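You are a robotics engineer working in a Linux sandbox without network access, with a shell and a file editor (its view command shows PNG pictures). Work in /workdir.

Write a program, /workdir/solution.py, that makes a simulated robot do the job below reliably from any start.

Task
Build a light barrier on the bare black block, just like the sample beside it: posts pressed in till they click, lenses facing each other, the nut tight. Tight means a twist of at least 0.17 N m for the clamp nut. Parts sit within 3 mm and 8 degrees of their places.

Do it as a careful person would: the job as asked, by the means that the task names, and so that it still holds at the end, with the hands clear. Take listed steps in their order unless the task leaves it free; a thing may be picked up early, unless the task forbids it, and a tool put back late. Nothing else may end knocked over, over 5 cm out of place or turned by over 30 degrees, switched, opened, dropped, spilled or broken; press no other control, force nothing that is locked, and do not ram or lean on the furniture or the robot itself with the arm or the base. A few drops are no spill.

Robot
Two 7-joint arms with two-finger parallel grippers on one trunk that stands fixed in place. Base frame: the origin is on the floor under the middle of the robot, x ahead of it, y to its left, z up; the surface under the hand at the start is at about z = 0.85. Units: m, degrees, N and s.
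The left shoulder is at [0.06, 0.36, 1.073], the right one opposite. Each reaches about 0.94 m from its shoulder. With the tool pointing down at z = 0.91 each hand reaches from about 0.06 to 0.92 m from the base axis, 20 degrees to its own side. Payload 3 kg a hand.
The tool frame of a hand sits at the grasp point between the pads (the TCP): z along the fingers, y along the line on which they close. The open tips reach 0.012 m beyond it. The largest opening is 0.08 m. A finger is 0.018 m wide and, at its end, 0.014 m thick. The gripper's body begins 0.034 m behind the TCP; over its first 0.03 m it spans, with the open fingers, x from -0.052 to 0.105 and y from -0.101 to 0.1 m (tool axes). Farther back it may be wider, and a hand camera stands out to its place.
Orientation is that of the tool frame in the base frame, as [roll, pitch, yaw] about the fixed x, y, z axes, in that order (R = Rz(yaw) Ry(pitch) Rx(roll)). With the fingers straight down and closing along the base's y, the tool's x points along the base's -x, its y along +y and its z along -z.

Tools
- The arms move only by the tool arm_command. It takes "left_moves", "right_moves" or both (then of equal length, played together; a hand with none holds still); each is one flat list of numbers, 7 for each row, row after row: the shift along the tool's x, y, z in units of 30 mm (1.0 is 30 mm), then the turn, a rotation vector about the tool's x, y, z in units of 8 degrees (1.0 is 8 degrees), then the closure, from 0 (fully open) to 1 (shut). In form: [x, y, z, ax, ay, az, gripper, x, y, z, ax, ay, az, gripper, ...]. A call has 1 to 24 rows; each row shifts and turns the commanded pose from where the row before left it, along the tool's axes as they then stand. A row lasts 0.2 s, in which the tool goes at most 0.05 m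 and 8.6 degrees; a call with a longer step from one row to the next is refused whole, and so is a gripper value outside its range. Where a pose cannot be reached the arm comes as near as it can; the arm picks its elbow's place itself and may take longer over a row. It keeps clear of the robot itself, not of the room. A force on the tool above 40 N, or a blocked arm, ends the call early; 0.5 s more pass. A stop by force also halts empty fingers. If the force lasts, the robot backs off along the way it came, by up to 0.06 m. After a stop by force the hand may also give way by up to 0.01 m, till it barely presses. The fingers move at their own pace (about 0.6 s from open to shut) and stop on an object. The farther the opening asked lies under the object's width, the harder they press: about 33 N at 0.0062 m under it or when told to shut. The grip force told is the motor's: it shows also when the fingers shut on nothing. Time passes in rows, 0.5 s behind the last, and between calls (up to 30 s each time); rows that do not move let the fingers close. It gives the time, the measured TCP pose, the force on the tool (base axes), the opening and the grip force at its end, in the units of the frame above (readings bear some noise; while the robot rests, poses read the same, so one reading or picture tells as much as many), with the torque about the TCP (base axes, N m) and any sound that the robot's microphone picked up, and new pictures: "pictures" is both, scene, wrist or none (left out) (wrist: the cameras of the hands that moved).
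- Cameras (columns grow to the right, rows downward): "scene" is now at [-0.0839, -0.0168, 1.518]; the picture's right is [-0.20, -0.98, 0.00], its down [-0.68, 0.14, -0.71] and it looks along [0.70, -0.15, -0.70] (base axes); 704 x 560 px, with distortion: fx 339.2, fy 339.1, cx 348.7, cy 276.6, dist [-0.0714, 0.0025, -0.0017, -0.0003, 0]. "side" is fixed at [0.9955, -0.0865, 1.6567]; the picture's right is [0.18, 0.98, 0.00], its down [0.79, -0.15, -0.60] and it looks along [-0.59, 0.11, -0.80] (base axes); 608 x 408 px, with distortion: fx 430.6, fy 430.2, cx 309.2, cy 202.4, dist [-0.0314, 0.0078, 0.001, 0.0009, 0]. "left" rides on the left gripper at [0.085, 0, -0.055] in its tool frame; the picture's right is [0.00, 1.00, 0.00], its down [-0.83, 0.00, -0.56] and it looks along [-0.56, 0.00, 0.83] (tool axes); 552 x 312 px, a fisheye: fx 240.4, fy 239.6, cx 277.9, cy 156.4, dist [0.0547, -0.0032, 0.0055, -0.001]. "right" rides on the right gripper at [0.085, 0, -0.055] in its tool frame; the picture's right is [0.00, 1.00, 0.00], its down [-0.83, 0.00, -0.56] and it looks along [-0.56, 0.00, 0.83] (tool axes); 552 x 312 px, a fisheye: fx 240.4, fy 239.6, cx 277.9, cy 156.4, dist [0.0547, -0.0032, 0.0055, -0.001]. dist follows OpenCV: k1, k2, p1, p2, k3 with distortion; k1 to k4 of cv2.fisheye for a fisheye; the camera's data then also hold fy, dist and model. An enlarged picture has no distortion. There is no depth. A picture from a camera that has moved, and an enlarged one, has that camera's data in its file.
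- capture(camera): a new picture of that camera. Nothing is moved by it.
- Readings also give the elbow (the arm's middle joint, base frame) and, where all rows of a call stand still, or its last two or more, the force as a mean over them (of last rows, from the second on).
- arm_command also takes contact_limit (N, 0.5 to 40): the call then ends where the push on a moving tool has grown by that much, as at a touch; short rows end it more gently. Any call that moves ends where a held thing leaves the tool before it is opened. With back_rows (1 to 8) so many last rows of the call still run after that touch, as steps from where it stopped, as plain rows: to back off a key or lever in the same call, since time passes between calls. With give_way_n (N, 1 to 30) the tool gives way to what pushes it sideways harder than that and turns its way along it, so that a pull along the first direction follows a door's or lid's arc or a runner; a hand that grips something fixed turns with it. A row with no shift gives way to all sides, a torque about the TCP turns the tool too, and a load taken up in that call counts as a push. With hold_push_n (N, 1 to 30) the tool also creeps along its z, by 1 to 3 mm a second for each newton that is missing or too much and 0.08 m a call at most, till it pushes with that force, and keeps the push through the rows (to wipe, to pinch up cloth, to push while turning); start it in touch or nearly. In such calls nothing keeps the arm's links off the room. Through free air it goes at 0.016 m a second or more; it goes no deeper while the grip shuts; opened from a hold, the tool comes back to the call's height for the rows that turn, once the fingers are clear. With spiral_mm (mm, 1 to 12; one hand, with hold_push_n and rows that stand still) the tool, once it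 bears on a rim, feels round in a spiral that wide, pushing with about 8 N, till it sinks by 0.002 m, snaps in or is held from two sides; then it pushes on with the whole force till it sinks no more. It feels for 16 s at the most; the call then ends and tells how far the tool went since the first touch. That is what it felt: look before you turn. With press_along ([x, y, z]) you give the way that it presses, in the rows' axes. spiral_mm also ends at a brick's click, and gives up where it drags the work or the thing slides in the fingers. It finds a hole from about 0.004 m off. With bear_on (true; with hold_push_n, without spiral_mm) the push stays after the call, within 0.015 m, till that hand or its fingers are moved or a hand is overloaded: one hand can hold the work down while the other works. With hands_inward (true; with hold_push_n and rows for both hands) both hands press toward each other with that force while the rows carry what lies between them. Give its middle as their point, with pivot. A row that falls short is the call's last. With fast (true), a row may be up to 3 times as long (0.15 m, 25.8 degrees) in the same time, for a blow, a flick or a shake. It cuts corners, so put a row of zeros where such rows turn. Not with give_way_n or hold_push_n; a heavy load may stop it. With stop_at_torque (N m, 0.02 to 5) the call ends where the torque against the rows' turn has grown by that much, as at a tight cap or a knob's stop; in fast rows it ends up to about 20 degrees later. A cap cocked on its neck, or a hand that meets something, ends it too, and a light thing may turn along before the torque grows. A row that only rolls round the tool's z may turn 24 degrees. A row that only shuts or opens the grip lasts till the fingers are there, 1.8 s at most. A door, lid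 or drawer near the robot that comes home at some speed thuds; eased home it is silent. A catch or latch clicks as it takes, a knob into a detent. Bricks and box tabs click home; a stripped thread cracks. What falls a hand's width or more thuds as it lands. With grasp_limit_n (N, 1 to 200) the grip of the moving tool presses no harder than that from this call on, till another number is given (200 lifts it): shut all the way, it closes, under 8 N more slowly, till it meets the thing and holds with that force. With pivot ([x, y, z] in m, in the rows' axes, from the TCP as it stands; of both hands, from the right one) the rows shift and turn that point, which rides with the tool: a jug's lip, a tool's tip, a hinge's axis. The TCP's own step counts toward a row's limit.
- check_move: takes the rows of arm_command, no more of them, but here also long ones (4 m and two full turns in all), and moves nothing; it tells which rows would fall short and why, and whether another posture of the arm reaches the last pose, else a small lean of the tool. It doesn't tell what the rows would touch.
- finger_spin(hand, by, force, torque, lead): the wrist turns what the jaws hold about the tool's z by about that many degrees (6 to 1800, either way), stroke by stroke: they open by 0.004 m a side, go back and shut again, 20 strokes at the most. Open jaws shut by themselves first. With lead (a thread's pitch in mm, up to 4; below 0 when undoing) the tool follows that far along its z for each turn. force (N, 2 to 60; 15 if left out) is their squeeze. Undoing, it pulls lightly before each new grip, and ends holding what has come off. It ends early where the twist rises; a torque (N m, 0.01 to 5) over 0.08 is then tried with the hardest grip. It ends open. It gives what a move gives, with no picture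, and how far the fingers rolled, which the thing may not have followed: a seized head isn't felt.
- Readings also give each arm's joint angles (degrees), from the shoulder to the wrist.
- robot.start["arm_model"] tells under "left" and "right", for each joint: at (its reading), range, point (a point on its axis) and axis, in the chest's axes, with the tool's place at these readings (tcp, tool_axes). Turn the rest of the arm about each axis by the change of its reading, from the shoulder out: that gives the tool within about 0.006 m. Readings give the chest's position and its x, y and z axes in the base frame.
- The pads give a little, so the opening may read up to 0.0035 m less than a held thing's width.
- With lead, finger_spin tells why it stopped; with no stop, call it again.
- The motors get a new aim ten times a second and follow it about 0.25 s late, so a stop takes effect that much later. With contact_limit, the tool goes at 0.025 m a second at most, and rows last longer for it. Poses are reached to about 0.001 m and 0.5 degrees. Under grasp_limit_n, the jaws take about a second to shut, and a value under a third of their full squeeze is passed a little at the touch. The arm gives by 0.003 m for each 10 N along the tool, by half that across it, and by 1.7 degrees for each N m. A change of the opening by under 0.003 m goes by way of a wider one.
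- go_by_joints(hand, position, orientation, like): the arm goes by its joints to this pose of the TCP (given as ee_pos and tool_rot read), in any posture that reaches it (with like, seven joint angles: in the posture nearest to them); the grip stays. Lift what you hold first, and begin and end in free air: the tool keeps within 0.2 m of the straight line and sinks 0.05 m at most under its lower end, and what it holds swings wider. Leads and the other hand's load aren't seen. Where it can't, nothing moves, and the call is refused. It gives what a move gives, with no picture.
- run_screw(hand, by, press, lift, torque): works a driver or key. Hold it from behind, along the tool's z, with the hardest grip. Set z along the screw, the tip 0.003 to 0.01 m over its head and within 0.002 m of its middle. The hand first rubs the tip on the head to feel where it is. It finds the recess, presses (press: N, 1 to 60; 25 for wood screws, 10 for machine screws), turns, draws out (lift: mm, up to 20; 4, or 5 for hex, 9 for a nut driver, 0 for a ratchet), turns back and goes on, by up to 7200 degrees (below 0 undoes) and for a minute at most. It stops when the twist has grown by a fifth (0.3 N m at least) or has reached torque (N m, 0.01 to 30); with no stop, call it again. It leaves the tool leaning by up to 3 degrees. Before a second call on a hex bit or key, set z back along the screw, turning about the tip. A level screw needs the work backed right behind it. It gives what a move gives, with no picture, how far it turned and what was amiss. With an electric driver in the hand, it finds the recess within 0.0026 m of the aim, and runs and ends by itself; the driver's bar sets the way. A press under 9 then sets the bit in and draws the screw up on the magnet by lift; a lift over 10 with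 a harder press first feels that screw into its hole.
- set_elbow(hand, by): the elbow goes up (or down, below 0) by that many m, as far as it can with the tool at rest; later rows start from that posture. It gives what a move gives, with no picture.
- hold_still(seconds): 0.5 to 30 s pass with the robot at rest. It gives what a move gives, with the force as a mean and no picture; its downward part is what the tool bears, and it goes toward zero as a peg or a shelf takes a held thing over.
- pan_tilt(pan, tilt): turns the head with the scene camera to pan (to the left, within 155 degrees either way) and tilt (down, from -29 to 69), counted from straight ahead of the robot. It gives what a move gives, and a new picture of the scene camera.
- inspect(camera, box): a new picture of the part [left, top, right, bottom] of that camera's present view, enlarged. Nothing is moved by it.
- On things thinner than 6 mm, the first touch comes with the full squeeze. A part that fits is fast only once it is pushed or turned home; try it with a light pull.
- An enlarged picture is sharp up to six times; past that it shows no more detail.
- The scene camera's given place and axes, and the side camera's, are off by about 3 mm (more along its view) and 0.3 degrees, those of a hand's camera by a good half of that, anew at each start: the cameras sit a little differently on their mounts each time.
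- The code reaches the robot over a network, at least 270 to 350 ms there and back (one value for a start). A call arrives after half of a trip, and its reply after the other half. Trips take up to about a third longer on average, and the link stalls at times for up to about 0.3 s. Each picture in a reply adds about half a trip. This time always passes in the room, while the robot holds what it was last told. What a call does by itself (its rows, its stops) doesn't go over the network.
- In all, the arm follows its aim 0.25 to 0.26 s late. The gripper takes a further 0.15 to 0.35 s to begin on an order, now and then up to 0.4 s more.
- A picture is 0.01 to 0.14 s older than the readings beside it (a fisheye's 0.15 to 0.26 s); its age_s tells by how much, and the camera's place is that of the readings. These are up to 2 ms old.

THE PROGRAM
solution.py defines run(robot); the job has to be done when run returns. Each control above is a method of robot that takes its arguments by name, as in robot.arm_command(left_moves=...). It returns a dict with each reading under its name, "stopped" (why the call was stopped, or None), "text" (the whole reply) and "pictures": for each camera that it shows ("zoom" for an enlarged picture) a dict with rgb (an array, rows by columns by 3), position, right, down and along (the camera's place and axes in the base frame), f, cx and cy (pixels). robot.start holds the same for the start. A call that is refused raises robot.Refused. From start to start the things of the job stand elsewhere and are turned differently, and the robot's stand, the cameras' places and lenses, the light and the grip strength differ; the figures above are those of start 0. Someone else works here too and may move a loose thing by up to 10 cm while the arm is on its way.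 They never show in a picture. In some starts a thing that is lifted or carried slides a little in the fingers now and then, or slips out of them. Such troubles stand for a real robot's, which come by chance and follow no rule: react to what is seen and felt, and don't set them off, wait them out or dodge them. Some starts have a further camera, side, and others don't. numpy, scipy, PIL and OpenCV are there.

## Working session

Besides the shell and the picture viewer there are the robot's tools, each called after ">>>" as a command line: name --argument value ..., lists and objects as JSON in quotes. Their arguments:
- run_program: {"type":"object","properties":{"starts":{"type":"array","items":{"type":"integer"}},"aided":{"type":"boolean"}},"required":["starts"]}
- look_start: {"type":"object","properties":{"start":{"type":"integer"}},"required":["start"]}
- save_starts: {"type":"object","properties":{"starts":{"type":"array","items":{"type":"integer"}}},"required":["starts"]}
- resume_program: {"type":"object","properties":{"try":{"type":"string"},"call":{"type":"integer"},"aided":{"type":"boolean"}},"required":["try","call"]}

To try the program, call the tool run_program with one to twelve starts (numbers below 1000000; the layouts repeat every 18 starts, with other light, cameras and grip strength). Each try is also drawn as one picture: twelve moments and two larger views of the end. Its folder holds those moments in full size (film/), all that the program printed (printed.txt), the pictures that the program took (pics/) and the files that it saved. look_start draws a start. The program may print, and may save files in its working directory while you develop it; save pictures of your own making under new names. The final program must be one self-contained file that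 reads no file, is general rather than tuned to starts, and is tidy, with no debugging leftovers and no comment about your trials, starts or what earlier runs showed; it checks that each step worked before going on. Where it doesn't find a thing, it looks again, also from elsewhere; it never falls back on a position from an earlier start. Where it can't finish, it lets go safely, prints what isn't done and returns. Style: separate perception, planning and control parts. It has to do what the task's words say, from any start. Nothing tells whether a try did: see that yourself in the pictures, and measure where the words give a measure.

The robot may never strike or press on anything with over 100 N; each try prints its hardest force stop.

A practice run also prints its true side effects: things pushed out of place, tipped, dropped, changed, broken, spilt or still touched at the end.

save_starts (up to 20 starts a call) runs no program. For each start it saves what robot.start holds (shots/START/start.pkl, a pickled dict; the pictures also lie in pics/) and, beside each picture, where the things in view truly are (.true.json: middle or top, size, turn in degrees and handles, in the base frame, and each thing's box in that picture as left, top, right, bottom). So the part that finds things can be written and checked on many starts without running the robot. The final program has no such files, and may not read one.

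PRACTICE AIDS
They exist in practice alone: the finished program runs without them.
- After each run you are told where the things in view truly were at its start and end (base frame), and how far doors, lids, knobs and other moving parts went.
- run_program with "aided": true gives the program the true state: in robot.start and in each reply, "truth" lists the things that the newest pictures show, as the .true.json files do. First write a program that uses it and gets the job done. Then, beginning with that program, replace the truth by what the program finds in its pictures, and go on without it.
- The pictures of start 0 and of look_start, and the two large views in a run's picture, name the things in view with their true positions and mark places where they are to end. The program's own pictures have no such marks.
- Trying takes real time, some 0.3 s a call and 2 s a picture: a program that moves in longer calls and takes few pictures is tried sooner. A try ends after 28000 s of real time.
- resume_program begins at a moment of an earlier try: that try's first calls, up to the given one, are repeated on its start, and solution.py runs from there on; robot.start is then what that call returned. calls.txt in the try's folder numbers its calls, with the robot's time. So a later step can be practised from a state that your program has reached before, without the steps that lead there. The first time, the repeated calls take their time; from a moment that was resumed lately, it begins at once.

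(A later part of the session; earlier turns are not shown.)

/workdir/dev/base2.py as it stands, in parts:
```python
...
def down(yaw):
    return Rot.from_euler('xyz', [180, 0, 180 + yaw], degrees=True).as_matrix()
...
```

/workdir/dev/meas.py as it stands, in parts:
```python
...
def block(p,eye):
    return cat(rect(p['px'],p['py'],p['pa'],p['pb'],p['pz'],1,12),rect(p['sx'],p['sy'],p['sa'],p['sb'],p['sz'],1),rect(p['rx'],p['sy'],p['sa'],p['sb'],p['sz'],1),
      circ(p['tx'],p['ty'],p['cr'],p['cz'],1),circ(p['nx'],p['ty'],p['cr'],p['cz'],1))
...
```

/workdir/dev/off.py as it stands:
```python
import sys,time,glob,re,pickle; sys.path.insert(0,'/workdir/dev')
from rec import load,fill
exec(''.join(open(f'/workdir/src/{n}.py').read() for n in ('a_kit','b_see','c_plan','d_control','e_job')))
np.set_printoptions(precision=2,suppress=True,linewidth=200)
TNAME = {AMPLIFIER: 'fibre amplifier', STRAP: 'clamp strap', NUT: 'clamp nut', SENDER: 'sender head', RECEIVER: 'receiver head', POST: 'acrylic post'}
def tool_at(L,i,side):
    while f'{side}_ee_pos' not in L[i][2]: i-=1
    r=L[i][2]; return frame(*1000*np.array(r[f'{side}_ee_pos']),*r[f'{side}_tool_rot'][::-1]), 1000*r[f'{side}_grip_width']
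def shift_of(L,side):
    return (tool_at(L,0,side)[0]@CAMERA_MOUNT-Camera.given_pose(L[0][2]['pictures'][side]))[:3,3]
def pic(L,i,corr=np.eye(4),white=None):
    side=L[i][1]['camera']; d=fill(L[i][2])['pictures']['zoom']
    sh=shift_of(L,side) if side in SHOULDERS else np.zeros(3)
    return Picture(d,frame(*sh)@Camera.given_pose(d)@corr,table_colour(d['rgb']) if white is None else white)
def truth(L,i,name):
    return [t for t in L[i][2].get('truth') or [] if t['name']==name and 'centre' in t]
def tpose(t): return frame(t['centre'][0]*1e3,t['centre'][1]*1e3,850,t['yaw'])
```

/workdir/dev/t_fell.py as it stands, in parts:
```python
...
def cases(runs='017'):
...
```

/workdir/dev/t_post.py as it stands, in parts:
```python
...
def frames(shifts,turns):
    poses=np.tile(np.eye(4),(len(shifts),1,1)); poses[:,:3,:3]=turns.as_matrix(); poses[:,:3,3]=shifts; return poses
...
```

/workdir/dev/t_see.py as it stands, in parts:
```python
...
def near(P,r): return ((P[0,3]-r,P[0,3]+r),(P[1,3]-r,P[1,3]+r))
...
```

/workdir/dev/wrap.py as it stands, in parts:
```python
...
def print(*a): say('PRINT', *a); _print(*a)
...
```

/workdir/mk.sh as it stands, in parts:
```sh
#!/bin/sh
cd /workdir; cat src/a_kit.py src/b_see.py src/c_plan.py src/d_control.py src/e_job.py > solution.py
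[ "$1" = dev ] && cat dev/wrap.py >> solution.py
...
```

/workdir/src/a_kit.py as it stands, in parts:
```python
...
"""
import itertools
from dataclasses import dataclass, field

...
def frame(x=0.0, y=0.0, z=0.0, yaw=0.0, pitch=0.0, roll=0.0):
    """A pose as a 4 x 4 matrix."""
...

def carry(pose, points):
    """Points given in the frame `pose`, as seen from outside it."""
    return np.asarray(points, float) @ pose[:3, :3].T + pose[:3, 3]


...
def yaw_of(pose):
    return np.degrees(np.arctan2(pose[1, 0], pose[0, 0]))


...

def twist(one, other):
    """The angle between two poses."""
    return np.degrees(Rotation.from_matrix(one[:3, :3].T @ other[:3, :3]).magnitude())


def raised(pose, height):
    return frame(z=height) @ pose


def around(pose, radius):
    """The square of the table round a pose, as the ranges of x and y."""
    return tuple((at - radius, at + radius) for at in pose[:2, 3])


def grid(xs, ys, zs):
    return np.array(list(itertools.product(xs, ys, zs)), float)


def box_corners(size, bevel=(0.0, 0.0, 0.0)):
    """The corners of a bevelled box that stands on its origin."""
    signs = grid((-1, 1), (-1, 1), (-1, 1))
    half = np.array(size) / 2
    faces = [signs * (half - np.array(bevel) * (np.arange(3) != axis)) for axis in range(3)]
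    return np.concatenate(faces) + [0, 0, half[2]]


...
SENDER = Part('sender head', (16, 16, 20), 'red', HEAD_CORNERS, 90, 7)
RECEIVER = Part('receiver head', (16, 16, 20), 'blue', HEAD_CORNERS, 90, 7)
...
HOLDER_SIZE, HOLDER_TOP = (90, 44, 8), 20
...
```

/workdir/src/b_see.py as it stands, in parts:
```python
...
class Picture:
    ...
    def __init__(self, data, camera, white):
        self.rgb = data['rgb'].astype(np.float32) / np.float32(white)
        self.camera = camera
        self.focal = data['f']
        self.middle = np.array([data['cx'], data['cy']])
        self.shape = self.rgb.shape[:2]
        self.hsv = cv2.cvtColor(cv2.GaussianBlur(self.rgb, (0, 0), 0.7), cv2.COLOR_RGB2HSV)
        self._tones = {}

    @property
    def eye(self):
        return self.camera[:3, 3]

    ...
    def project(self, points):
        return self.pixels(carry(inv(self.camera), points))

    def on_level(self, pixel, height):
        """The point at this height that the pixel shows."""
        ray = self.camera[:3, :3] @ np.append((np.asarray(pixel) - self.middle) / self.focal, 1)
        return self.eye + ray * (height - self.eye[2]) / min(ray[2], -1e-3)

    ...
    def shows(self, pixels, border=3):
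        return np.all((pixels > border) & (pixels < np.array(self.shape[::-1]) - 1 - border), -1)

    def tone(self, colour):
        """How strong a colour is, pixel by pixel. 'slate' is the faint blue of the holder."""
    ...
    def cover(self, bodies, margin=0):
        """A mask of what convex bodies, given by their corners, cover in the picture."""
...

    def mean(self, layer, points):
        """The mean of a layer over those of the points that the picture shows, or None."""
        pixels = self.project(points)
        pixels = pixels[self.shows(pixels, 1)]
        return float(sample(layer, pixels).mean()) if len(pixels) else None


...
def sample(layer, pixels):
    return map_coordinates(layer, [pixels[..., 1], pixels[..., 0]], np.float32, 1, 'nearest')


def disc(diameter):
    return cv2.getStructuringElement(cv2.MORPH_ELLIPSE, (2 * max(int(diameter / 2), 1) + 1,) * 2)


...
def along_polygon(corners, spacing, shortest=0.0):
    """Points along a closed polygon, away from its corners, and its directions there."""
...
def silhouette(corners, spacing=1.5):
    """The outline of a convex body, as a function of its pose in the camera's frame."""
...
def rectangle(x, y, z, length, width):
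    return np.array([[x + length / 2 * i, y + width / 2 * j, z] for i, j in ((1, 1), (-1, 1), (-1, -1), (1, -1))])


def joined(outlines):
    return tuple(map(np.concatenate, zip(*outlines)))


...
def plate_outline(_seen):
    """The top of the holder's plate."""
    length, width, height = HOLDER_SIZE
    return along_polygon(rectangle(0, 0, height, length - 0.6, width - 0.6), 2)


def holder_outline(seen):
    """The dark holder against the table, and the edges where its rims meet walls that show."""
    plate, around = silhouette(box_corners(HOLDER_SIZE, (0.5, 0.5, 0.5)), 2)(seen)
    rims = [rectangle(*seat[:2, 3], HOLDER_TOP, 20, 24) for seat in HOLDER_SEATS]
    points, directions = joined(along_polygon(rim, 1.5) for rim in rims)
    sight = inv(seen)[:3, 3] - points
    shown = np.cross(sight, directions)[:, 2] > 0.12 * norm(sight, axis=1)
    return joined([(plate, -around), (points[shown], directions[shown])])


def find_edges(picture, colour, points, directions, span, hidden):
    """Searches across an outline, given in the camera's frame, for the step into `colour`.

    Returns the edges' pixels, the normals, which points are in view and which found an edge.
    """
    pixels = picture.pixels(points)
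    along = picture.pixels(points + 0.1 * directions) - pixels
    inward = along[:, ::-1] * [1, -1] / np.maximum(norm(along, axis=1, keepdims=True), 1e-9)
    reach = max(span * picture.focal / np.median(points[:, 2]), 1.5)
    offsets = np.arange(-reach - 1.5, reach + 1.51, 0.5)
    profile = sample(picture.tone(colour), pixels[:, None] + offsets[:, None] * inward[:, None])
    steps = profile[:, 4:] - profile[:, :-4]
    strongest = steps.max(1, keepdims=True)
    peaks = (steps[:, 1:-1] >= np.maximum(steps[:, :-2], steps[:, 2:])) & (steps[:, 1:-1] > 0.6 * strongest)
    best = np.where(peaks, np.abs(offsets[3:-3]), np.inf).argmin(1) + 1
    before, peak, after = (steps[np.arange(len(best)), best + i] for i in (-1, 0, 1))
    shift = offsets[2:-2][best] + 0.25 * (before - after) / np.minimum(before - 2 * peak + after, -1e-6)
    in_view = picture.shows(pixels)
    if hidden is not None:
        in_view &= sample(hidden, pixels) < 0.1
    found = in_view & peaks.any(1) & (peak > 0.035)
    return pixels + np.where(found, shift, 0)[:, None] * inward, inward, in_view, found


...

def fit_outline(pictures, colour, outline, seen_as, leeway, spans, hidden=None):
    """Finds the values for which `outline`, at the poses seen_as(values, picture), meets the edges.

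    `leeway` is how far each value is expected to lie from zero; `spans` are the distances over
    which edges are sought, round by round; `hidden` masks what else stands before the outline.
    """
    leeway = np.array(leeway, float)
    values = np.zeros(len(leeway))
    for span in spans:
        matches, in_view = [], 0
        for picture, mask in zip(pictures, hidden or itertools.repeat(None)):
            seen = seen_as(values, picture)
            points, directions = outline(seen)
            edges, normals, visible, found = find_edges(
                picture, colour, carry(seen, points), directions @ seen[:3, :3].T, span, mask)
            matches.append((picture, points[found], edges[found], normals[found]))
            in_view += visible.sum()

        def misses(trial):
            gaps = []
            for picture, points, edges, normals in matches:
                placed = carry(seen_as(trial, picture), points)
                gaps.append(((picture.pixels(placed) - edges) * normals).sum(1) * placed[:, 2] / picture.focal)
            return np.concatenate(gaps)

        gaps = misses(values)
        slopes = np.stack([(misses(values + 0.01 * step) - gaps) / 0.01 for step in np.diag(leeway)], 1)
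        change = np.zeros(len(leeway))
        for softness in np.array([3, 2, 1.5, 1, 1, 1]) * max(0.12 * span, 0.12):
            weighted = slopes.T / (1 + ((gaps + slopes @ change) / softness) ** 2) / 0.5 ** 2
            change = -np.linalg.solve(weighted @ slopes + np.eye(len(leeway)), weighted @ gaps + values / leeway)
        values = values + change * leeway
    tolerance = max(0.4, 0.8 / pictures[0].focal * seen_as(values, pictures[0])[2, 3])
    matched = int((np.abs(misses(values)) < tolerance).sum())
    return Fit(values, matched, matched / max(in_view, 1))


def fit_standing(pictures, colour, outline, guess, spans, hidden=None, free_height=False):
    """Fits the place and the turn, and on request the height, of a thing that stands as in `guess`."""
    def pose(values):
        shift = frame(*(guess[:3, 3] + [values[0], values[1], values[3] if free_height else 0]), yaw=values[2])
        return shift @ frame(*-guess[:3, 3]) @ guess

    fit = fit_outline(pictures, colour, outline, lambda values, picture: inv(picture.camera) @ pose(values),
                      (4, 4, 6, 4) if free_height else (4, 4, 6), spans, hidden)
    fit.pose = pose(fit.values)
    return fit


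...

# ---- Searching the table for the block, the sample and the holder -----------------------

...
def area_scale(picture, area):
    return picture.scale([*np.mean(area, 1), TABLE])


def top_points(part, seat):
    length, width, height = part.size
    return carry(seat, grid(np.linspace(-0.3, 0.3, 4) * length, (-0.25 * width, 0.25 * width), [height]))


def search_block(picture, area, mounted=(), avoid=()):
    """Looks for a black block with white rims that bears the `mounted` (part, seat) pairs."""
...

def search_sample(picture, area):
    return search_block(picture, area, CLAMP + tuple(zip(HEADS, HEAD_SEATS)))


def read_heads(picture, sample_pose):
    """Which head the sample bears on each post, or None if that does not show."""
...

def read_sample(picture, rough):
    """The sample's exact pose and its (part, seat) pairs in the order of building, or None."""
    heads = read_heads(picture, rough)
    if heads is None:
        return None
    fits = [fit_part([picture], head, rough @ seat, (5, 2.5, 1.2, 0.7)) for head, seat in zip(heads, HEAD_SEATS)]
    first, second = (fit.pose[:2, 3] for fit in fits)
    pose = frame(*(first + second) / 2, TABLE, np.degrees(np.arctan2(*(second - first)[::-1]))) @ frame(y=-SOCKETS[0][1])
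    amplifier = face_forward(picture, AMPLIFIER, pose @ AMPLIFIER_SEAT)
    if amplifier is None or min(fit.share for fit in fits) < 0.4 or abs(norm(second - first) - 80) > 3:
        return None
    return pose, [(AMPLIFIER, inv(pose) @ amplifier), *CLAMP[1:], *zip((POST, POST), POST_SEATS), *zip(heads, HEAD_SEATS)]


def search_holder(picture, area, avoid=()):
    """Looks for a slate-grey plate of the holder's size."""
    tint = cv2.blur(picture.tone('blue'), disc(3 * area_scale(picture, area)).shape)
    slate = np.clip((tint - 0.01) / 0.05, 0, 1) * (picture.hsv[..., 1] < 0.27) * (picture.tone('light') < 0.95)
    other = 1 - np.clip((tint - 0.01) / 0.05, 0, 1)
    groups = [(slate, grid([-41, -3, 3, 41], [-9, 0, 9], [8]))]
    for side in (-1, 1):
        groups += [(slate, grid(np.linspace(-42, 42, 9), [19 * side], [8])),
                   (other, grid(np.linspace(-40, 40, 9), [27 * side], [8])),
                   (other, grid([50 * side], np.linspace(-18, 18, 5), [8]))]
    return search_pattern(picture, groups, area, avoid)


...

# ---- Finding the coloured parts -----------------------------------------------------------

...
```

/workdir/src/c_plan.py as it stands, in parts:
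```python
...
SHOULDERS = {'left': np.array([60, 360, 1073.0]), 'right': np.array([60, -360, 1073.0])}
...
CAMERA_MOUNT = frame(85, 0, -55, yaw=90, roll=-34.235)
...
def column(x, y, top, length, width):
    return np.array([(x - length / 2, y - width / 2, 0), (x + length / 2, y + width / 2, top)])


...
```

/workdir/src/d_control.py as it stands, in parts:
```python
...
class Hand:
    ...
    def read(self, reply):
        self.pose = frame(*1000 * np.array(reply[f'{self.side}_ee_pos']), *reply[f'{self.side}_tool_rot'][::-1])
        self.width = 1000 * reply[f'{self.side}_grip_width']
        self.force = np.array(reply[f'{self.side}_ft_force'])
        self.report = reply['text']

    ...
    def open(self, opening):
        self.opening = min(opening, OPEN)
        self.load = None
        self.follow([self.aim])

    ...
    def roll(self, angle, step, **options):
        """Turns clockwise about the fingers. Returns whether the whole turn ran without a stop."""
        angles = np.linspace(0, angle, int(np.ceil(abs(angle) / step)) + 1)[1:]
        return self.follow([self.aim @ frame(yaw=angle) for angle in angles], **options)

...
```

```bash
cd /workdir; mkdir -p old; cp -r src old/src_016; python3 - <<'E'
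s=open('src/a_kit.py').read()
s=s.replace('import itertools\nfrom dataclasses','import functools\nimport itertools\nfrom dataclasses')
s=s.replace('''def twist(one, other):''','''def tilt_of(pose):
    """How far a pose's z is from straight up."""
    return np.degrees(np.arccos(np.clip(pose[2, 2], -1, 1)))


def twist(one, other):''')
s=s.replace('''def carry(pose, points):''','''def frames(places, rotations):
    """Many poses at once."""
    poses = np.tile(np.eye(4), (len(places), 1, 1))
    poses[:, :3, :3], poses[:, :3, 3] = rotations.as_matrix(), places
    return poses


def carry(pose, points):''')
a=s.index('def around(pose, radius)'); b=s.index('def grid(')
s=s[:a]+'''def around(point, radius):
    """The square of the table round a point, as the ranges of x and y."""
    return tuple((at - radius, at + radius) for at in point[:2])


'''+s[b:]
a=s.index('def box_corners(')
s=s[:a]+'''def column(x, y, top, length, width, bottom=0.0):
    """An upright box, as its (low, high) corners."""
    return np.array([(x - length / 2, y - width / 2, bottom), (x + length / 2, y + width / 2, top)])


def corners_of(box):
    return grid(*zip(*box))


def edges_of(box):
    return np.array([(one, other) for one, other in itertools.combinations(corners_of(box), 2)
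                     if (one != other).sum() == 1])


def bevelled(size, bevel):
    """The corners of a bevelled box that stands on its origin."""
    signs = grid((-1, 1), (-1, 1), (-1, 1))
    half = np.array(size) / 2
    faces = [signs * (half - np.array(bevel) * (np.arange(3) != axis)) for axis in range(3)]
    return np.concatenate(faces) + [0, 0, half[2]]


def ring(x, y, z, radius, count=24):
    angles = np.linspace(0, 2 * np.pi, count, endpoint=False)
    return np.stack([x + radius * np.cos(angles), y + radius * np.sin(angles), np.full(count, z)], 1)


TABLE = 850.0

# The six ways to lay a box down. The first is upright, the last upside down.
FACES = (frame(), frame(roll=90), frame(roll=-90), frame(pitch=90), frame(pitch=-90), frame(roll=180))


def face_of(pose):
    """The number of the face that is most nearly underneath."""
    return int(np.argmax([face[2, :3] @ pose[2, :3] for face in FACES]))


@dataclass(frozen=True, eq=False)
class Part:
    """A loose part. Its origin is the middle of its underside."""
    name: str
    colour: str
    corners: np.ndarray     # of its body
    period: float           # its outline repeats after this turn
    core: tuple             # the point that the pads should have between them
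    nose: np.ndarray        # the corners of a lens, a gland, a hub or a tenon
    marks: tuple = ()       # (pose, radius) of round spots that stand out from a face; z points out of it

    @functools.cached_property
    def hull(self):
        return np.concatenate([self.corners, self.nose])

    @functools.cached_property
    def box(self):
        return np.array([self.hull.min(0), self.hull.max(0)])

    @functools.cached_property
    def centre(self):
        """The middle of its body."""
        return (self.corners.min(0) + self.corners.max(0)) / 2

    def middle(self, pose):
        return carry(pose, self.centre)

    def resting(self, pose):
        """This pose, moved up or down till the part touches the table."""
        return raised(pose, TABLE - carry(pose, self.hull)[:, 2].min())

    def laid(self, turn, spot=(0, 0), yaw=0):
        """The pose of the part, turned by `turn` and then by `yaw`, on a spot of the table."""
        return self.resting(frame(*spot[:2], 0, yaw) @ turn @ frame(*-self.centre))

    def levelled(self, pose):
        """The nearest pose in which the part lies flat on the table."""
        face = FACES[face_of(pose)]
        turn = pose @ inv(face)
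        yaw = np.degrees(np.arctan2(turn[1, 0] - turn[0, 1], turn[0, 0] + turn[1, 1]))
        return self.laid(face, self.middle(pose), yaw)

    def look_alikes(self, pose):
        """The poses in which its body has the same outline."""
        turns = range(0, 360, self.period) if self.period >= 90 else (0,)
        return [pose @ frame(*self.centre, yaw=turn, roll=flip) @ frame(*-self.centre)
                for flip in (0, 180) for turn in turns]


def head(name, colour):
    return Part(name, colour, bevelled((16, 16, 20), (0.6, 0.6, 0.7)), 90, (0, 0, 12),
                corners_of(column(11.5, 0, 18, 7, 8, 10)), ((frame(8, 0, 14, pitch=90), 4), (frame(roll=180), 4)))


AMPLIFIER = Part('amplifier', 'yellow', bevelled((40, 27, 18), (1, 1, 1)), 180, (0, 0, 9),
                 corners_of(column(-24.5, 0, 13, 9, 8, 5)),
                 ((frame(-15.5, 8.5, 18), 1.7), (frame(-20, 0, 9, pitch=-90), 4)))
STRAP = Part('clamp strap', 'green', bevelled((63, 18, 9), (1.5, 1.5, 0)), 180, (0, 0, 4.5),
             np.zeros((0, 3)), ((frame(22.5, 0, 9), 4), (frame(22.5, 0, 0, roll=180), 4)))
NUT = Part('clamp nut', 'brass', np.concatenate([ring(0, 0, 5, 11.8), ring(0, 0, 14.7, 11.8)]), 15, (0, 0, 9),
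           ring(0, 0, 0, 7), ((frame(z=15), 3.4), (frame(roll=180), 3.4)))
POST = Part('post', 'clear', corners_of(column(0, 0, 52, 12, 16)), 180, (0, 0, 30),
            corners_of(column(0, 0, 61, 8, 8, 52)))
HEADS = SENDER, RECEIVER = head('sender head', 'red'), head('receiver head', 'blue')
COLOURED_PARTS = (AMPLIFIER, STRAP, NUT, SENDER, RECEIVER)

WORK_AREA = ((190, 960), (-370, 430))
KIT_REACH = 340             # how far from the block a loose part may lie
BLOCK = column(0, 0, 28, 130, 80)
POCKET, STUD, PIN = (-20, -18), (17, -18), (43, -18)
SOCKETS = ((-40, 22), (40, 22))
COLLAR_TOP = 46
RIMS = ((*POCKET, 34, 45.9, 32.85), (*SOCKETS[0], 37, 18.5, 22.5), (*SOCKETS[1], 37, 18.5, 22.5))
BLOCK_FITTINGS = [column(*shape, 28) for shape in (
    *RIMS, (*STUD, COLLAR_TOP, 12, 12), (*PIN, COLLAR_TOP, 12, 12), (*STUD, 68, 6, 6), (*PIN, 57, 6, 6))]
HOLDER = column(0, 0, 8, 90, 44)
HOLDER_SEATS = (frame(-24, 0, 8), frame(24, 0, 8))
HOLDER_RIMS = [(*seat[:2, 3], 20, 20, 24) for seat in HOLDER_SEATS]
HOLDER_FITTINGS = [column(*rim, 8) for rim in HOLDER_RIMS]

# Where the parts belong, in the block's frame. A lens points along its head's x.
AMPLIFIER_SEAT = frame(*POCKET, 28)
STRAP_SEAT = frame(20.5, -18, COLLAR_TOP)
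NUT_SEAT = frame(*STUD, 55)
POST_SEATS = tuple(frame(*socket, 28) for socket in SOCKETS)
HEAD_SEATS = (frame(*SOCKETS[0], 80), frame(*SOCKETS[1], 80, yaw=180))
CLAMP = ((AMPLIFIER, AMPLIFIER_SEAT), (STRAP, STRAP_SEAT), (NUT, NUT_SEAT))

# How far above its seat each part begins to engage. The nut's last stretch is its thread.
ENTRY = {AMPLIFIER: 6, STRAP: 22, NUT: 13, POST: 9, SENDER: 9, RECEIVER: 9}
THREAD_LENGTH = 6
'''
open('src/a_kit.py','w').write(s)

s=open('src/b_see.py').read()
def rep(a,b,cnt=1):
    global s
    assert a in s,a
    s=s.replace(a,b)
rep('''    def mean(self, layer, points):''','''    def trace(self, edges, width):
        """A mask of straight edges, given by their ends."""
        traced = np.zeros(self.shape, np.uint8)
        cv2.polylines(traced, np.clip(self.project(edges), -9999, 9999).astype(np.int32), False, 1, int(width))
        return traced

    def mean(self, layer, points):''')
rep('''        self._tones = {}
''','''        self.hidden = np.zeros(self.shape, np.uint8)    # where things stand in the way of a fit
        self._tones = {}
''')
rep('''    length, width, height = HOLDER_SIZE
    return along_polygon(rectangle(0, 0, height, length - 0.6, width - 0.6), 2)''','''    length, width, height = HOLDER[1] - HOLDER[0]
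    return along_polygon(rectangle(0, 0, height, length - 0.6, width - 0.6), 2)''')
rep('''    plate, around = silhouette(box_corners(HOLDER_SIZE, (0.5, 0.5, 0.5)), 2)(seen)
    rims = [rectangle(*seat[:2, 3], HOLDER_TOP, 20, 24) for seat in HOLDER_SEATS]
    points, directions = joined(along_polygon(rim, 1.5) for rim in rims)''','''    plate, plate_directions = silhouette(bevelled(HOLDER[1] - HOLDER[0], (0.5, 0.5, 0.5)), 2)(seen)
    points, directions = joined(along_polygon(rectangle(*rim), 1.5) for rim in HOLDER_RIMS)''')
rep('(plate, -around)','(plate, -plate_directions)')
rep('def find_edges(picture, colour, points, directions, span, hidden):','def find_edges(picture, colour, points, directions, span):')
rep('''    in_view = picture.shows(pixels)
    if hidden is not None:
        in_view &= sample(hidden, pixels) < 0.1
''','''    in_view = picture.shows(pixels) & (sample(picture.hidden, pixels) < 0.1)
''')
rep('def fit_outline(pictures, colour, outline, seen_as, leeway, spans, hidden=None):','def fit_outline(pictures, colour, outline, seen_as, leeway, spans, hints=None):')
rep('''    which edges are sought, round by round; `hidden` masks what else stands before the outline.
''','''    which edges are sought, round by round. With `hints`, a pose for each picture, the first round
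    seeks them there.
''')
rep('''        for picture, mask in zip(pictures, hidden or itertools.repeat(None)):
            seen = seen_as(values, picture)
''','''        for index, picture in enumerate(pictures):
            seen = inv(picture.camera) @ hints[index] if hints else seen_as(values, picture)
''')
rep('directions @ seen[:3, :3].T, span, mask)','directions @ seen[:3, :3].T, span)')
rep('''        values = values + change * leeway
''','''        values, hints = values + change * leeway, None
''')
a=s.index('def fit_standing('); b=s.index('# ---- Searching the table')
s=s[:a]+'''# How far a fit may shift a thing along x, y and z, and turn it about z, y and x.
SLIDING, ANY_WAY = (4, 4, 0.01, 6, 0.01, 0.01), (2, 2, 2, 4, 4, 4)
SCREWING, BETWEEN_PADS = (0.2, 0.2, 4, 0.01, 0.01, 0.01), (2, 0.4, 2, 0.5, 4, 0.5)


def fit_pose(pictures, colour, outline, guess, pivot, leeway, spans):
    """Fits a thing's pose by shifting and turning the guess in the frame `pivot`."""
    local = inv(pivot) @ guess

    def pose(values):
        return pivot @ frame(*values) @ local

    fit = fit_outline(pictures, colour, outline, lambda values, picture: inv(picture.camera) @ pose(values),
                      leeway, spans)
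    fit.pose = pose(np.where(np.array(leeway) > 0.01, fit.values, 0))
    return fit


def fit_block(pictures, guess, spans=(4, 2.5, 1.2, 0.7)):
    return fit_pose(pictures, 'light', block_outline, guess, guess, SLIDING, spans)


def fit_holder(picture, guess):
    rough = fit_pose([picture], 'slate', plate_outline, guess, guess, SLIDING, (6, 4, 2.5, 1.5)).pose
    return fit_pose([picture], 'light', holder_outline, rough, rough, SLIDING, (1.2, 0.7))


def fit_part(pictures, part, guess, leeway=SLIDING, spans=(2.5, 1.2, 0.7)):
    if part is NUT:     # its outline does not tell its turn
        leeway = (*leeway[:3], 0.01, *leeway[4:])
    body = part.hull if part is NUT else part.corners
    return fit_pose(pictures, part.colour, silhouette(body), guess, frame(*part.middle(guess)), leeway, spans)


def fit_held(picture, part, tool, guess):
    """Fits the pose of a part in the fingers, where it can only slide and swing."""
    outline = silhouette(part.hull if part is NUT else part.corners)
    fits = [fit_pose([picture], part.colour, outline, tool @ frame(pitch=swing) @ inv(tool) @ guess,
                     tool, BETWEEN_PADS, (5, 3, 1.5, 0.7)) for swing in (0, -15, 15, -30, 30)]
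    return max(fits, key=lambda fit: fit.share + 0.08 * (fit is fits[0]))


def fit_camera_mount(pictures, block):
    """From views of the block at several turns of the hand, how its camera really sits.

    The fit's pose is the correction, in the camera's frame.
    """
    def seen_as(values, picture):
        return inv(picture.camera @ frame(*values[:6])) @ block @ frame(*values[6:8], yaw=values[8])

    hints = [locate_block(picture, around(block[:3, 3], 9), turns=[yaw_of(block)]).pose for picture in pictures]
    fit = fit_outline(pictures, 'light', block_outline, seen_as,
                      (1.5, 1.5, 1.5, 0.15, 0.15, 0.15, 5, 5, 3), (8, 2, 1, 0.7), hints)
    fit.pose = frame(*fit.values[:6])
    return fit


'''+s[b:]
open('src/b_see.py','w').write(s)
E
```

```text
(no output)
```

```bash
cd /workdir; python3 - <<'E'
s=open('src/b_see.py').read()
def rep(a,b):
    global s
    assert a in s,a
    s=s.replace(a,b)
a=s.index('def fit_camera_mount('); b=s.index('# ---- Searching the table')
s=s[:a]+'''def fit_camera_mount(pictures, blocks):
    """How a hand's camera really sits, from views of the block and the pose that each alone gives it.

    The fit's pose is the correction, in the camera's frame.
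    """
    def seen_as(values, picture):
        return inv(picture.camera @ frame(*values[:6])) @ blocks[0] @ frame(*values[6:8], yaw=values[8])

    fit = fit_outline(pictures, 'light', block_outline, seen_as,
                      (1.5, 1.5, 1.5, 0.15, 0.15, 0.15, 8, 8, 3), (8, 2, 1, 0.7), blocks)
    fit.pose = frame(*fit.values[:6])
    return fit


'''+s[b:]
rep('''    length, width, height = part.size
    return carry(seat, grid(np.linspace(-0.3, 0.3, 4) * length, (-0.25 * width, 0.25 * width), [height]))''','''    x, y, z = part.corners.max(0)
    return carry(seat, grid(np.linspace(-0.6 * x, 0.6 * x, 4), (-y / 2, y / 2), [z]))''')
rep('''def search_sample(picture, area):''','''def locate_block(picture, area, mounted, avoid):
    """Searches for the block and fits it. Its sockets alone look the same from the other side."""
    rough, _ = search_block(picture, area, mounted, avoid)
    turned = rough @ frame(y=2 * SOCKETS[0][1], yaw=180)
    return max((fit_block([picture], pose) for pose in (rough, turned)), key=lambda fit: fit.matched)


def search_sample(picture, area):''')
a=s.index('def read_sample('); b=s.index('def search_holder(')
s=s[:a]+'''def read_sample(picture, rough):
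    """The sample's exact pose and its (part, seat) pairs in the order of building, or None."""
    heads = read_heads(picture, rough)
    if heads is None:
        return None
    fits = [fit_part([picture], head, rough @ seat, spans=(5, 2.5, 1.2, 0.7)) for head, seat in zip(heads, HEAD_SEATS)]
    first, second = (fit.pose[:2, 3] for fit in fits)
    yaw = np.degrees(np.arctan2(*(second - first)[::-1]))
    pose = frame(*(first + second) / 2, TABLE, yaw) @ frame(y=-SOCKETS[0][1])
    amplifier = fit_part([picture], AMPLIFIER, pose @ AMPLIFIER_SEAT, (1, 1, 0.01, 1, 0.01, 0.01)).pose
    facing = turn_by_marks([picture], AMPLIFIER, [amplifier, amplifier @ frame(yaw=180)])
    if facing is None or min(fit.share for fit in fits) < 0.4 or abs(norm(second - first) - 80) > 3:
        return None
    seat = AMPLIFIER_SEAT if facing is amplifier else AMPLIFIER_SEAT @ frame(yaw=180)
    return pose, [(AMPLIFIER, seat), *CLAMP[1:], *zip((POST, POST), POST_SEATS), *zip(heads, HEAD_SEATS)]


'''+s[b:]
a=s.index('# ---- Finding the coloured parts')
s=s[:a]+'''def find_clutter(picture, block, known):
    """Points on the cables and on the controller near the block. The `known` bodies are neither."""
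    scale = area_scale(picture, WORK_AREA)
    free = 1 - picture.cover(known, 6 * scale)
    hue, saturation, _ = picture.hsv.transpose(2, 0, 1)
    panel = (np.abs(hue - 205) < 25) * (saturation > 0.25) * (picture.tone('light') > 0.15) * free
    panel = cv2.morphologyEx(cv2.morphologyEx(panel, cv2.MORPH_CLOSE, disc(20 * scale)), cv2.MORPH_OPEN, disc(30 * scale))
    clutter = []
    for mask, step, heights in ((picture.mask('yellow') * free, 4, [7]), (panel, 12, np.arange(10, 135, 12))):
        spots = grid(*(np.arange(*span, step) for span in around(block[:3, 3], KIT_REACH + 110)), [TABLE + 3])
        pixels = picture.project(spots)
        spots = spots[(sample(mask, pixels) > 0.5) & picture.shows(pixels)]
        clutter += [spots + [0, 0, height - 3] for height in heights]
    return np.concatenate(clutter)


# ---- Finding the coloured parts, however they lie ------------------------------------------

COMPASS = ring(0, 0, 0, 1, 24)[:, :2]
RANDOM = np.random.default_rng(0)


def match_blob(picture, part, extents):
    """The upright pose on the table whose outline reaches as far each way as a blob, and the misfit."""
    height = TABLE + part.centre[2]
    place = picture.on_level(2 * COMPASS.T @ extents / len(COMPASS), height)
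    best = (None, np.inf)
    for yaw in np.arange(0, part.period, 3.0):
        gaps = extents - (picture.project(carry(frame(*place[:2], TABLE, yaw), part.corners)) @ COMPASS.T).max(0)
        shift = 2 * COMPASS.T @ gaps / len(COMPASS)
        misfit = np.sqrt(np.mean((gaps - COMPASS @ shift) ** 2)) / picture.scale(place)
        if misfit < best[1]:
            best = (frame(*picture.on_level(picture.project(place) + shift, height)[:2], TABLE, yaw), misfit)
    return best


@dataclass
class Sighting:
    picture: Picture
    extents: np.ndarray     # how far the part's blob reaches each way of the compass
    pose: np.ndarray        # where the part would stand if it stood upright on the table


def find_part(picture, part, near, reach, taken, ruled_out):
    """A sighting of a part within `reach` of the point `near`, or None.

    It does not lie within the convex bodies in `taken`, nor by the points in `ruled_out`.
    """
    scale = picture.scale(near)
    mask = cv2.morphologyEx(picture.mask(part.colour), cv2.MORPH_CLOSE, disc(1.5 * scale))
    mask *= 1 - picture.cover(taken, 1 + 1.5 * scale)
    if part in (AMPLIFIER, NUT):    # the cables are yellow too, but thin
        mask = cv2.morphologyEx(mask, cv2.MORPH_OPEN, disc(7 * scale))
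    longest, thinnest = 2 * norm(part.corners - part.centre, axis=1).max(), np.ptp(part.corners, axis=0).min()
    best = (None, 5.0)
    for contour in cv2.findContours(mask, cv2.RETR_EXTERNAL, cv2.CHAIN_APPROX_NONE)[0]:
        blob = contour[:, 0]
        if len(blob) < 30 * scale or not picture.shows(blob, 0).all():
            continue
        extents = (blob @ COMPASS.T).max(0) + 0.3
        pose, misfit = match_blob(picture, part, extents)
        widths = (extents + np.roll(extents, len(COMPASS) // 2)) / picture.scale(part.middle(pose))
        distance = norm(pose[:2, 3] - near[:2])
        if (0.6 * longest < widths.max() < 1.35 * longest and widths.min() > 0.7 * thinnest and distance < reach
                and norm(ruled_out[:, :2] - pose[:2, 3], axis=1).min(initial=99) > 35
                and misfit + distance / 250 < best[1]):
            best = (Sighting(picture, extents, pose), misfit + distance / 250)
    return best[0]


def climb(score, poses, shift, turn, hops=(), brood=40):
    """Tries random small moves, and the given hops, on each pose and keeps the best.

    Returns the poses and their scores, the best first.
    """
    sizes = RANDOM.uniform(0.1, 1, (len(poses) * brood, 1))
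    shifts, turns = sizes * RANDOM.normal(size=(2, len(sizes), 3))
    moves = frames(shifts * shift, Rotation.from_rotvec(turns * turn, degrees=True)).reshape(-1, brood, 4, 4)
    moves[:, :len(hops) + 1] = [np.eye(4), *hops]
    trials = poses[:, None] @ moves
    scores = score(trials.reshape(-1, 4, 4)).reshape(-1, brood)
    order = np.argsort(-scores.max(1))
    return trials[order, scores.argmax(1)[order]], scores.max(1)[order]


def pixels_for(picture, poses, points):
    """The pixels of a thing's points, for each of many poses of it."""
    seen = (inv(picture.camera) @ poses).astype(np.float32)
    return picture.pixels(np.float32(points) @ seen[:, :3, :3].transpose(0, 2, 1) + seen[:, None, :3, 3])


def triangulate(sightings, part):
    """The point where the lines of sight to a part's blobs meet."""
    system, wanted = 1e-3 * np.eye(3), 1e-3 * part.middle(sightings[-1].pose)
    for sighting in sightings:
        ray = part.middle(sighting.pose) - sighting.picture.eye
        across = np.eye(3) - np.outer(ray, ray) / (ray @ ray)
        system, wanted = system + across, wanted + across @ sighting.picture.eye
    return np.linalg.solve(system, wanted)


def locate_part(sightings, part):
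    """Fits a part, but for the symmetry of its outline, to two or more sightings."""
    pictures = [sighting.picture for sighting in sightings]
    middle = triangulate(sightings, part)

    def score(poses):
        total = 0
        for sighting in sightings:
            extents = (pixels_for(sighting.picture, poses, part.corners - part.centre) @ COMPASS.T).max(1)
            gaps = (sighting.extents - extents) / sighting.picture.scale(middle)
            total = total - (np.log1p(gaps ** 2) * np.where(gaps > 0, 1, 0.5)).mean(1)
        return total

    flat = [frame(*middle, yaw) @ face for face in FACES[:5] for yaw in range(0, 180, 6)]
    poses = np.concatenate([flat, frames(np.tile(middle, (1500, 1)), Rotation.from_quat(RANDOM.normal(size=(1500, 4))))])
    poses = poses[np.argsort(-score(poses))]
    for count, shift, turn in ((30, 1.5, 8),) * 3 + ((10, 0.5, 3),) * 4:
        poses, _ = climb(score, poses[:count], shift, turn)
    fits = [fit_part(pictures, part, pose @ frame(*-part.centre), ANY_WAY) for pose in poses[:3]]
    return max(fits, key=lambda fit: fit.share)


def mark_evidence(picture, pose, radius):
    """1 where a round mark shows at this pose, -1 where the face is bare there, 0 where it is out of sight."""
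    sight = carry(inv(pose), picture.eye)
    spot = carry(pose, np.concatenate([ring(0, 0, 0, share * radius, 8) for share in (0.2, 0.5)]))
    if sight[2] < 0.25 * norm(sight) or picture.mean(picture.hidden, spot) != 0:
        return 0.0
    inside, outside = (np.stack([sample(layer, picture.project(points)) for layer in picture.rgb.transpose(2, 0, 1)], 1)
                       for points in (spot, carry(pose, ring(0, 0, 0, radius + 1.6, 16))))
    contrast = np.median(norm(inside[:, None] - outside, axis=2), 0) / (norm(outside, axis=1) + 0.1)
    return float(np.clip((np.percentile(contrast, 60) - 0.22) / 0.1, -1, 1))


def turn_by_marks(pictures, part, poses):
    """Of several poses with the same outline, the one that the part's marks show, or None."""
    evidence = [sum(mark_evidence(picture, pose @ mark, radius) for picture in pictures for mark, radius in part.marks)
                - 2 * (carry(pose, part.hull)[:, 2].min() < TABLE - 2.5) for pose in poses]
    second, best = np.argsort(evidence)[-2:]
    return poses[best] if evidence[best] - evidence[second] > 0.9 else None


# ---- Finding a clear post by its faint edges ------------------------------------------------

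POST_EDGES = np.concatenate([edges_of(column(0, 0, 26, 11.6, 15.6, -26)), edges_of(column(0, 0, 35, 7.6, 7.6, 26))])
POST_HOPS = [frame(yaw=90), frame(roll=180), frame(yaw=90, roll=180), *(frame(z=z) for z in (-18, -9, 9, 18)),
             frame(x=12), frame(x=-12), frame(y=16), frame(y=-16)]


def faint_lines(picture):
    """At each pixel, the strength of a faint line and twice the angle of its normal, as a vector."""
    light = cv2.GaussianBlur(picture.rgb.mean(2), (0, 0), 1.2)
    xx, yy, xy = (cv2.Sobel(light, cv2.CV_32F, *order, scale=0.25) for order in ((2, 0), (0, 2), (1, 1)))
    coloured = np.uint8((picture.hsv[..., 1] > 0.35) & (picture.hsv[..., 2] > 0.3))
    plain = (cv2.morphologyEx(picture.tone('light'), cv2.MORPH_GRADIENT, disc(9)) < 0.33) & (cv2.dilate(coloured, disc(5)) == 0)
    lines = cv2.GaussianBlur(np.dstack([xx - yy, 2 * xy]) * ((xx + yy) * plain)[..., None], (0, 0), 1.5)
    strength = norm(lines, axis=2) + 1e-12
    noise = 15 * np.median(np.abs(xx + yy)[plain]) ** 2 + 1e-9
    weight = np.log1p(np.minimum(strength / noise, 40)) / strength * plain * (picture.hidden == 0)
    return np.float32(lines * weight[..., None])


def edge_score(pictures, lines, near, blur, edges, spacing):
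    """A function that tells for many poses how well the edges of a post would lie on faint lines."""
    layers = []
    for picture, layer in zip(pictures, lines):
        scale = picture.scale(near)
        layer = (cv2.GaussianBlur(layer, (0, 0), max(blur * scale, 0.5))
                 - cv2.GaussianBlur(layer, (0, 0), (3 * blur + 4) * scale))
        layer[[0, -1]] = layer[:, [0, -1]] = 0
        layers.append((layer[..., 0] + 1j * layer[..., 1]) / scale)
    counts = np.maximum(np.round(norm(edges[:, 1] - edges[:, 0], axis=1) / spacing).astype(int), 1)
    owner = np.repeat(np.arange(len(edges)), counts)
    shares = np.concatenate([(np.arange(count) + 0.5) / count for count in counts])

    def score(poses):
        total = 0
        for picture, layer in zip(pictures, layers):
            ends = (pixels_for(picture, poses, edges.reshape(-1, 3)) @ [1, 1j]).reshape(len(poses), -1, 2)
            runs = ends[..., 1] - ends[..., 0]
            pixels = ends[:, owner, 0] + runs[:, owner] * shares + (0.5 + 0.5j)
            found = layer[np.clip(pixels.imag, 0, len(layer) - 1).astype(int),
                          np.clip(pixels.real, 0, layer.shape[1] - 1).astype(int)]
            total = total - (found * (np.conj(runs ** 2) / (abs(runs) + 1e-6) / counts)[:, owner]).real.sum(1)
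        return total / len(pictures) * (poses[:, 2, 3] - 26 * np.abs(poses[:, 2, 2]) > TABLE - 3)
    return score


def locate_post(pictures, near, reach, count=40000):
    """The pose of a post that lies, leans or stands within `reach` of a point, and how clearly it shows."""
    lines = [faint_lines(picture) for picture in pictures]
    kinds = RANDOM.integers(0, 5, count)    # twice on the table; lying higher up; standing; leaning
    tilts = np.select([kinds < 3, kinds == 3], [90, 0], RANDOM.uniform(25, 90, count))
    levels = RANDOM.choice([0, 8, 28, 28, 37], count) * np.select([kinds < 2, kinds < 4], [0, 1], RANDOM.random(count))
    heights = TABLE + levels + 26 * np.cos(np.radians(tilts)) + 7 * np.sin(np.radians(tilts))
    angles = np.column_stack([RANDOM.choice([0, 90], count), tilts, RANDOM.uniform(0, 360, count)])
    poses = frames(np.column_stack([near[:2] + RANDOM.uniform(-reach, reach, (count, 2)), heights]),
                   Rotation.from_euler('zyz', angles, degrees=True))
    long_edges = POST_EDGES[norm(POST_EDGES[:, 1] - POST_EDGES[:, 0], axis=1) > 30]
    poses = poses[np.argsort(-edge_score(pictures, lines, near, 4, long_edges, 10)(poses))]
    for blur, kept, rounds in ((3, 300, 2), (1.5, 150, 5), (0.7, 50, 8), (0.25, 12, 15)):
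        score = edge_score(pictures, lines, near, blur, POST_EDGES, max(3 * blur, 2))
        for _ in range(rounds):
            poses, scores = climb(score, poses[:kept], blur * np.array([1.5, 1.5, 3]), blur * np.array([3, 3, 10]), POST_HOPS)
    return poses[0] @ frame(*-POST.centre), scores[0]
'''
open('src/b_see.py','w').write(s)
E
sed -i "s/for n in ('a_kit','b_see','c_plan','d_control','e_job')/for n in __import__('os').environ.get('SRC','a_kit b_see c_plan d_control e_job').split()/" dev/off.py
cat >> dev/off.py <<'E'
if 'SHOULDERS' not in globals(): SHOULDERS={'left':0,'right':0}; CAMERA_MOUNT=frame(85, 0, -55, yaw=90, roll=-34.235)
E
cat > dev/t_loc.py <<'E'
from t_fell import *
for c in cases():
    part=c['part']
    if part is POST: continue
    taken=[carry(c['S']@s,p.corners) for p,s in CLAMP+tuple(zip(HEADS,HEAD_SEATS)) if p.colour==part.colour or {p,part}=={NUT,AMPLIFIER}]
    S=[find_part(p,part,c['c']+[8,8,0],60,taken,np.zeros((0,3))) for p in c['P']]
    print(c['run'][4:],part.colour,'t%.0f'%c['tilt'],[s is not None for s in S] if None in S else '',end=' ')
    S=[s for s in S if s]
    for sub in list(itertools.combinations(S,2))+[S]:
        t0=time.time(); f=locate_part(sub,part); A=part.look_alikes(f.pose); P=[s.picture for s in sub]
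        ev=sorted(round(sum(mark_evidence(p,q@m,r) for p in P for m,r in part.marks),1) for q in A)[::-1][:2]
        Q=turn_by_marks(P,part,A)
        if Q is None: print('| %.2f ?? %s'%(f.share,ev),end=' ')
        else: print('| %.2f e%.1f t%.0f m%.1f'%(f.share,norm(carry(Q,part.box.mean(0))-c['c']),tilt_of(Q),ev[0]-ev[1]),end=' ')
    print('%.1fs'%(time.time()-t0))
E
SRC="a_kit b_see" timeout 500 python3 dev/t_loc.py
```

```text
start11 red t90  | 0.88 ?? [0.0, 0.0] | 0.95 ?? [-0.7, -0.7] | 0.91 e1.0 t89 m0.0 | 0.87 e0.9 t90 m0.0 0.3s
start11 blue t0  | 0.95 ?? [0.0, 0.0] | 0.87 ?? [0.0, 0.0] | 0.83 ?? [0.0, 0.0] | 0.88 e0.4 t0 m1.0 0.3s
start11 yellow t0  | 0.99 e0.5 t1 m2.0 | 0.86 e0.4 t1 m1.9 | 0.92 e0.4 t1 m1.8 | 0.88 e0.4 t0 m2.9 0.3s
start11 brass t180  | 0.57 ?? [2.0, 2.0] | 0.66 ?? [2.0, 2.0] | 0.78 ?? [2.0, 2.0] | 0.76 ?? [3.0, 3.0] 0.4s
start12 red t90  | 0.82 e0.8 t89 m1.8 | 0.89 e0.9 t89 m1.0 | 0.87 e0.6 t90 m0.9 | 0.82 e0.7 t89 m1.0 0.3s
start12 yellow t0  | 0.82 e0.7 t1 m1.9 | 0.88 e0.7 t0 m2.0 | 0.87 e0.8 t1 m1.9 | 0.86 e0.7 t0 m2.9 0.3s
start13 red t90  | 0.89 e0.7 t92 m0.0 | 0.88 ?? [1.0, 0.3] | 0.89 e1.1 t89 m1.0 | 0.90 e0.8 t90 m1.0 0.3s
start13 blue t0  | 0.71 e0.3 t1 m2.0 | 0.84 e0.2 t0 m1.0 | 0.86 e0.4 t1 m1.0 | 0.77 e0.3 t0 m2.0 0.3s
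start13 yellow t0  | 0.88 e0.8 t0 m1.7 | 0.95 ?? [0.0, 0.0] | 0.95 e0.9 t1 m1.7 | 0.92 e1.0 t1 m2.7 0.3s
start17 red t0  | 0.88 e0.5 t0 m1.0 | 0.97 e0.6 t0 m1.0 | 0.93 ?? [0.0, 0.0] | 0.92 e0.5 t0 m1.0 0.3s
start17 blue t180  | 0.87 e1.0 t180 m1.0 | 0.86 ?? [2.0, 2.0] | 0.93 e1.0 t180 m1.0 | 0.86 e1.0 t180 m1.0 0.3s
start17 yellow t90  | 0.84 e1.3 t91 m1.0 | 0.76 ?? [0.5, 0.5] | 0.89 ?? [0.5, 0.0] | 0.84 e1.2 t90 m1.0 0.3s
start9 red t0  | 0.95 ?? [0.0, 0.0] | 0.72 e0.7 t1 m1.0 | 0.89 ?? [0.0, 0.0] | 0.90 e0.6 t0 m1.0 0.2s
start9 blue t180  | 0.79 e1.1 t179 m1.0 | 0.83 e1.3 t179 m1.0 | 0.88 ?? [2.0, 2.0] | 0.83 e1.1 t179 m1.0 0.3s
start9 yellow t0  | 0.85 e0.7 t0 m2.0 | 0.92 e0.7 t1 m2.0 | 0.92 e0.8 t1 m2.0 | 0.90 e0.7 t0 m3.0 0.2s
start9 brass t0  | 0.51 e2.4 t42 m2.0 | 0.78 e1.5 t8 m2.0 | 0.91 ?? [2.0, 2.0] | 0.73 e1.5 t1 m2.0 0.3s
```

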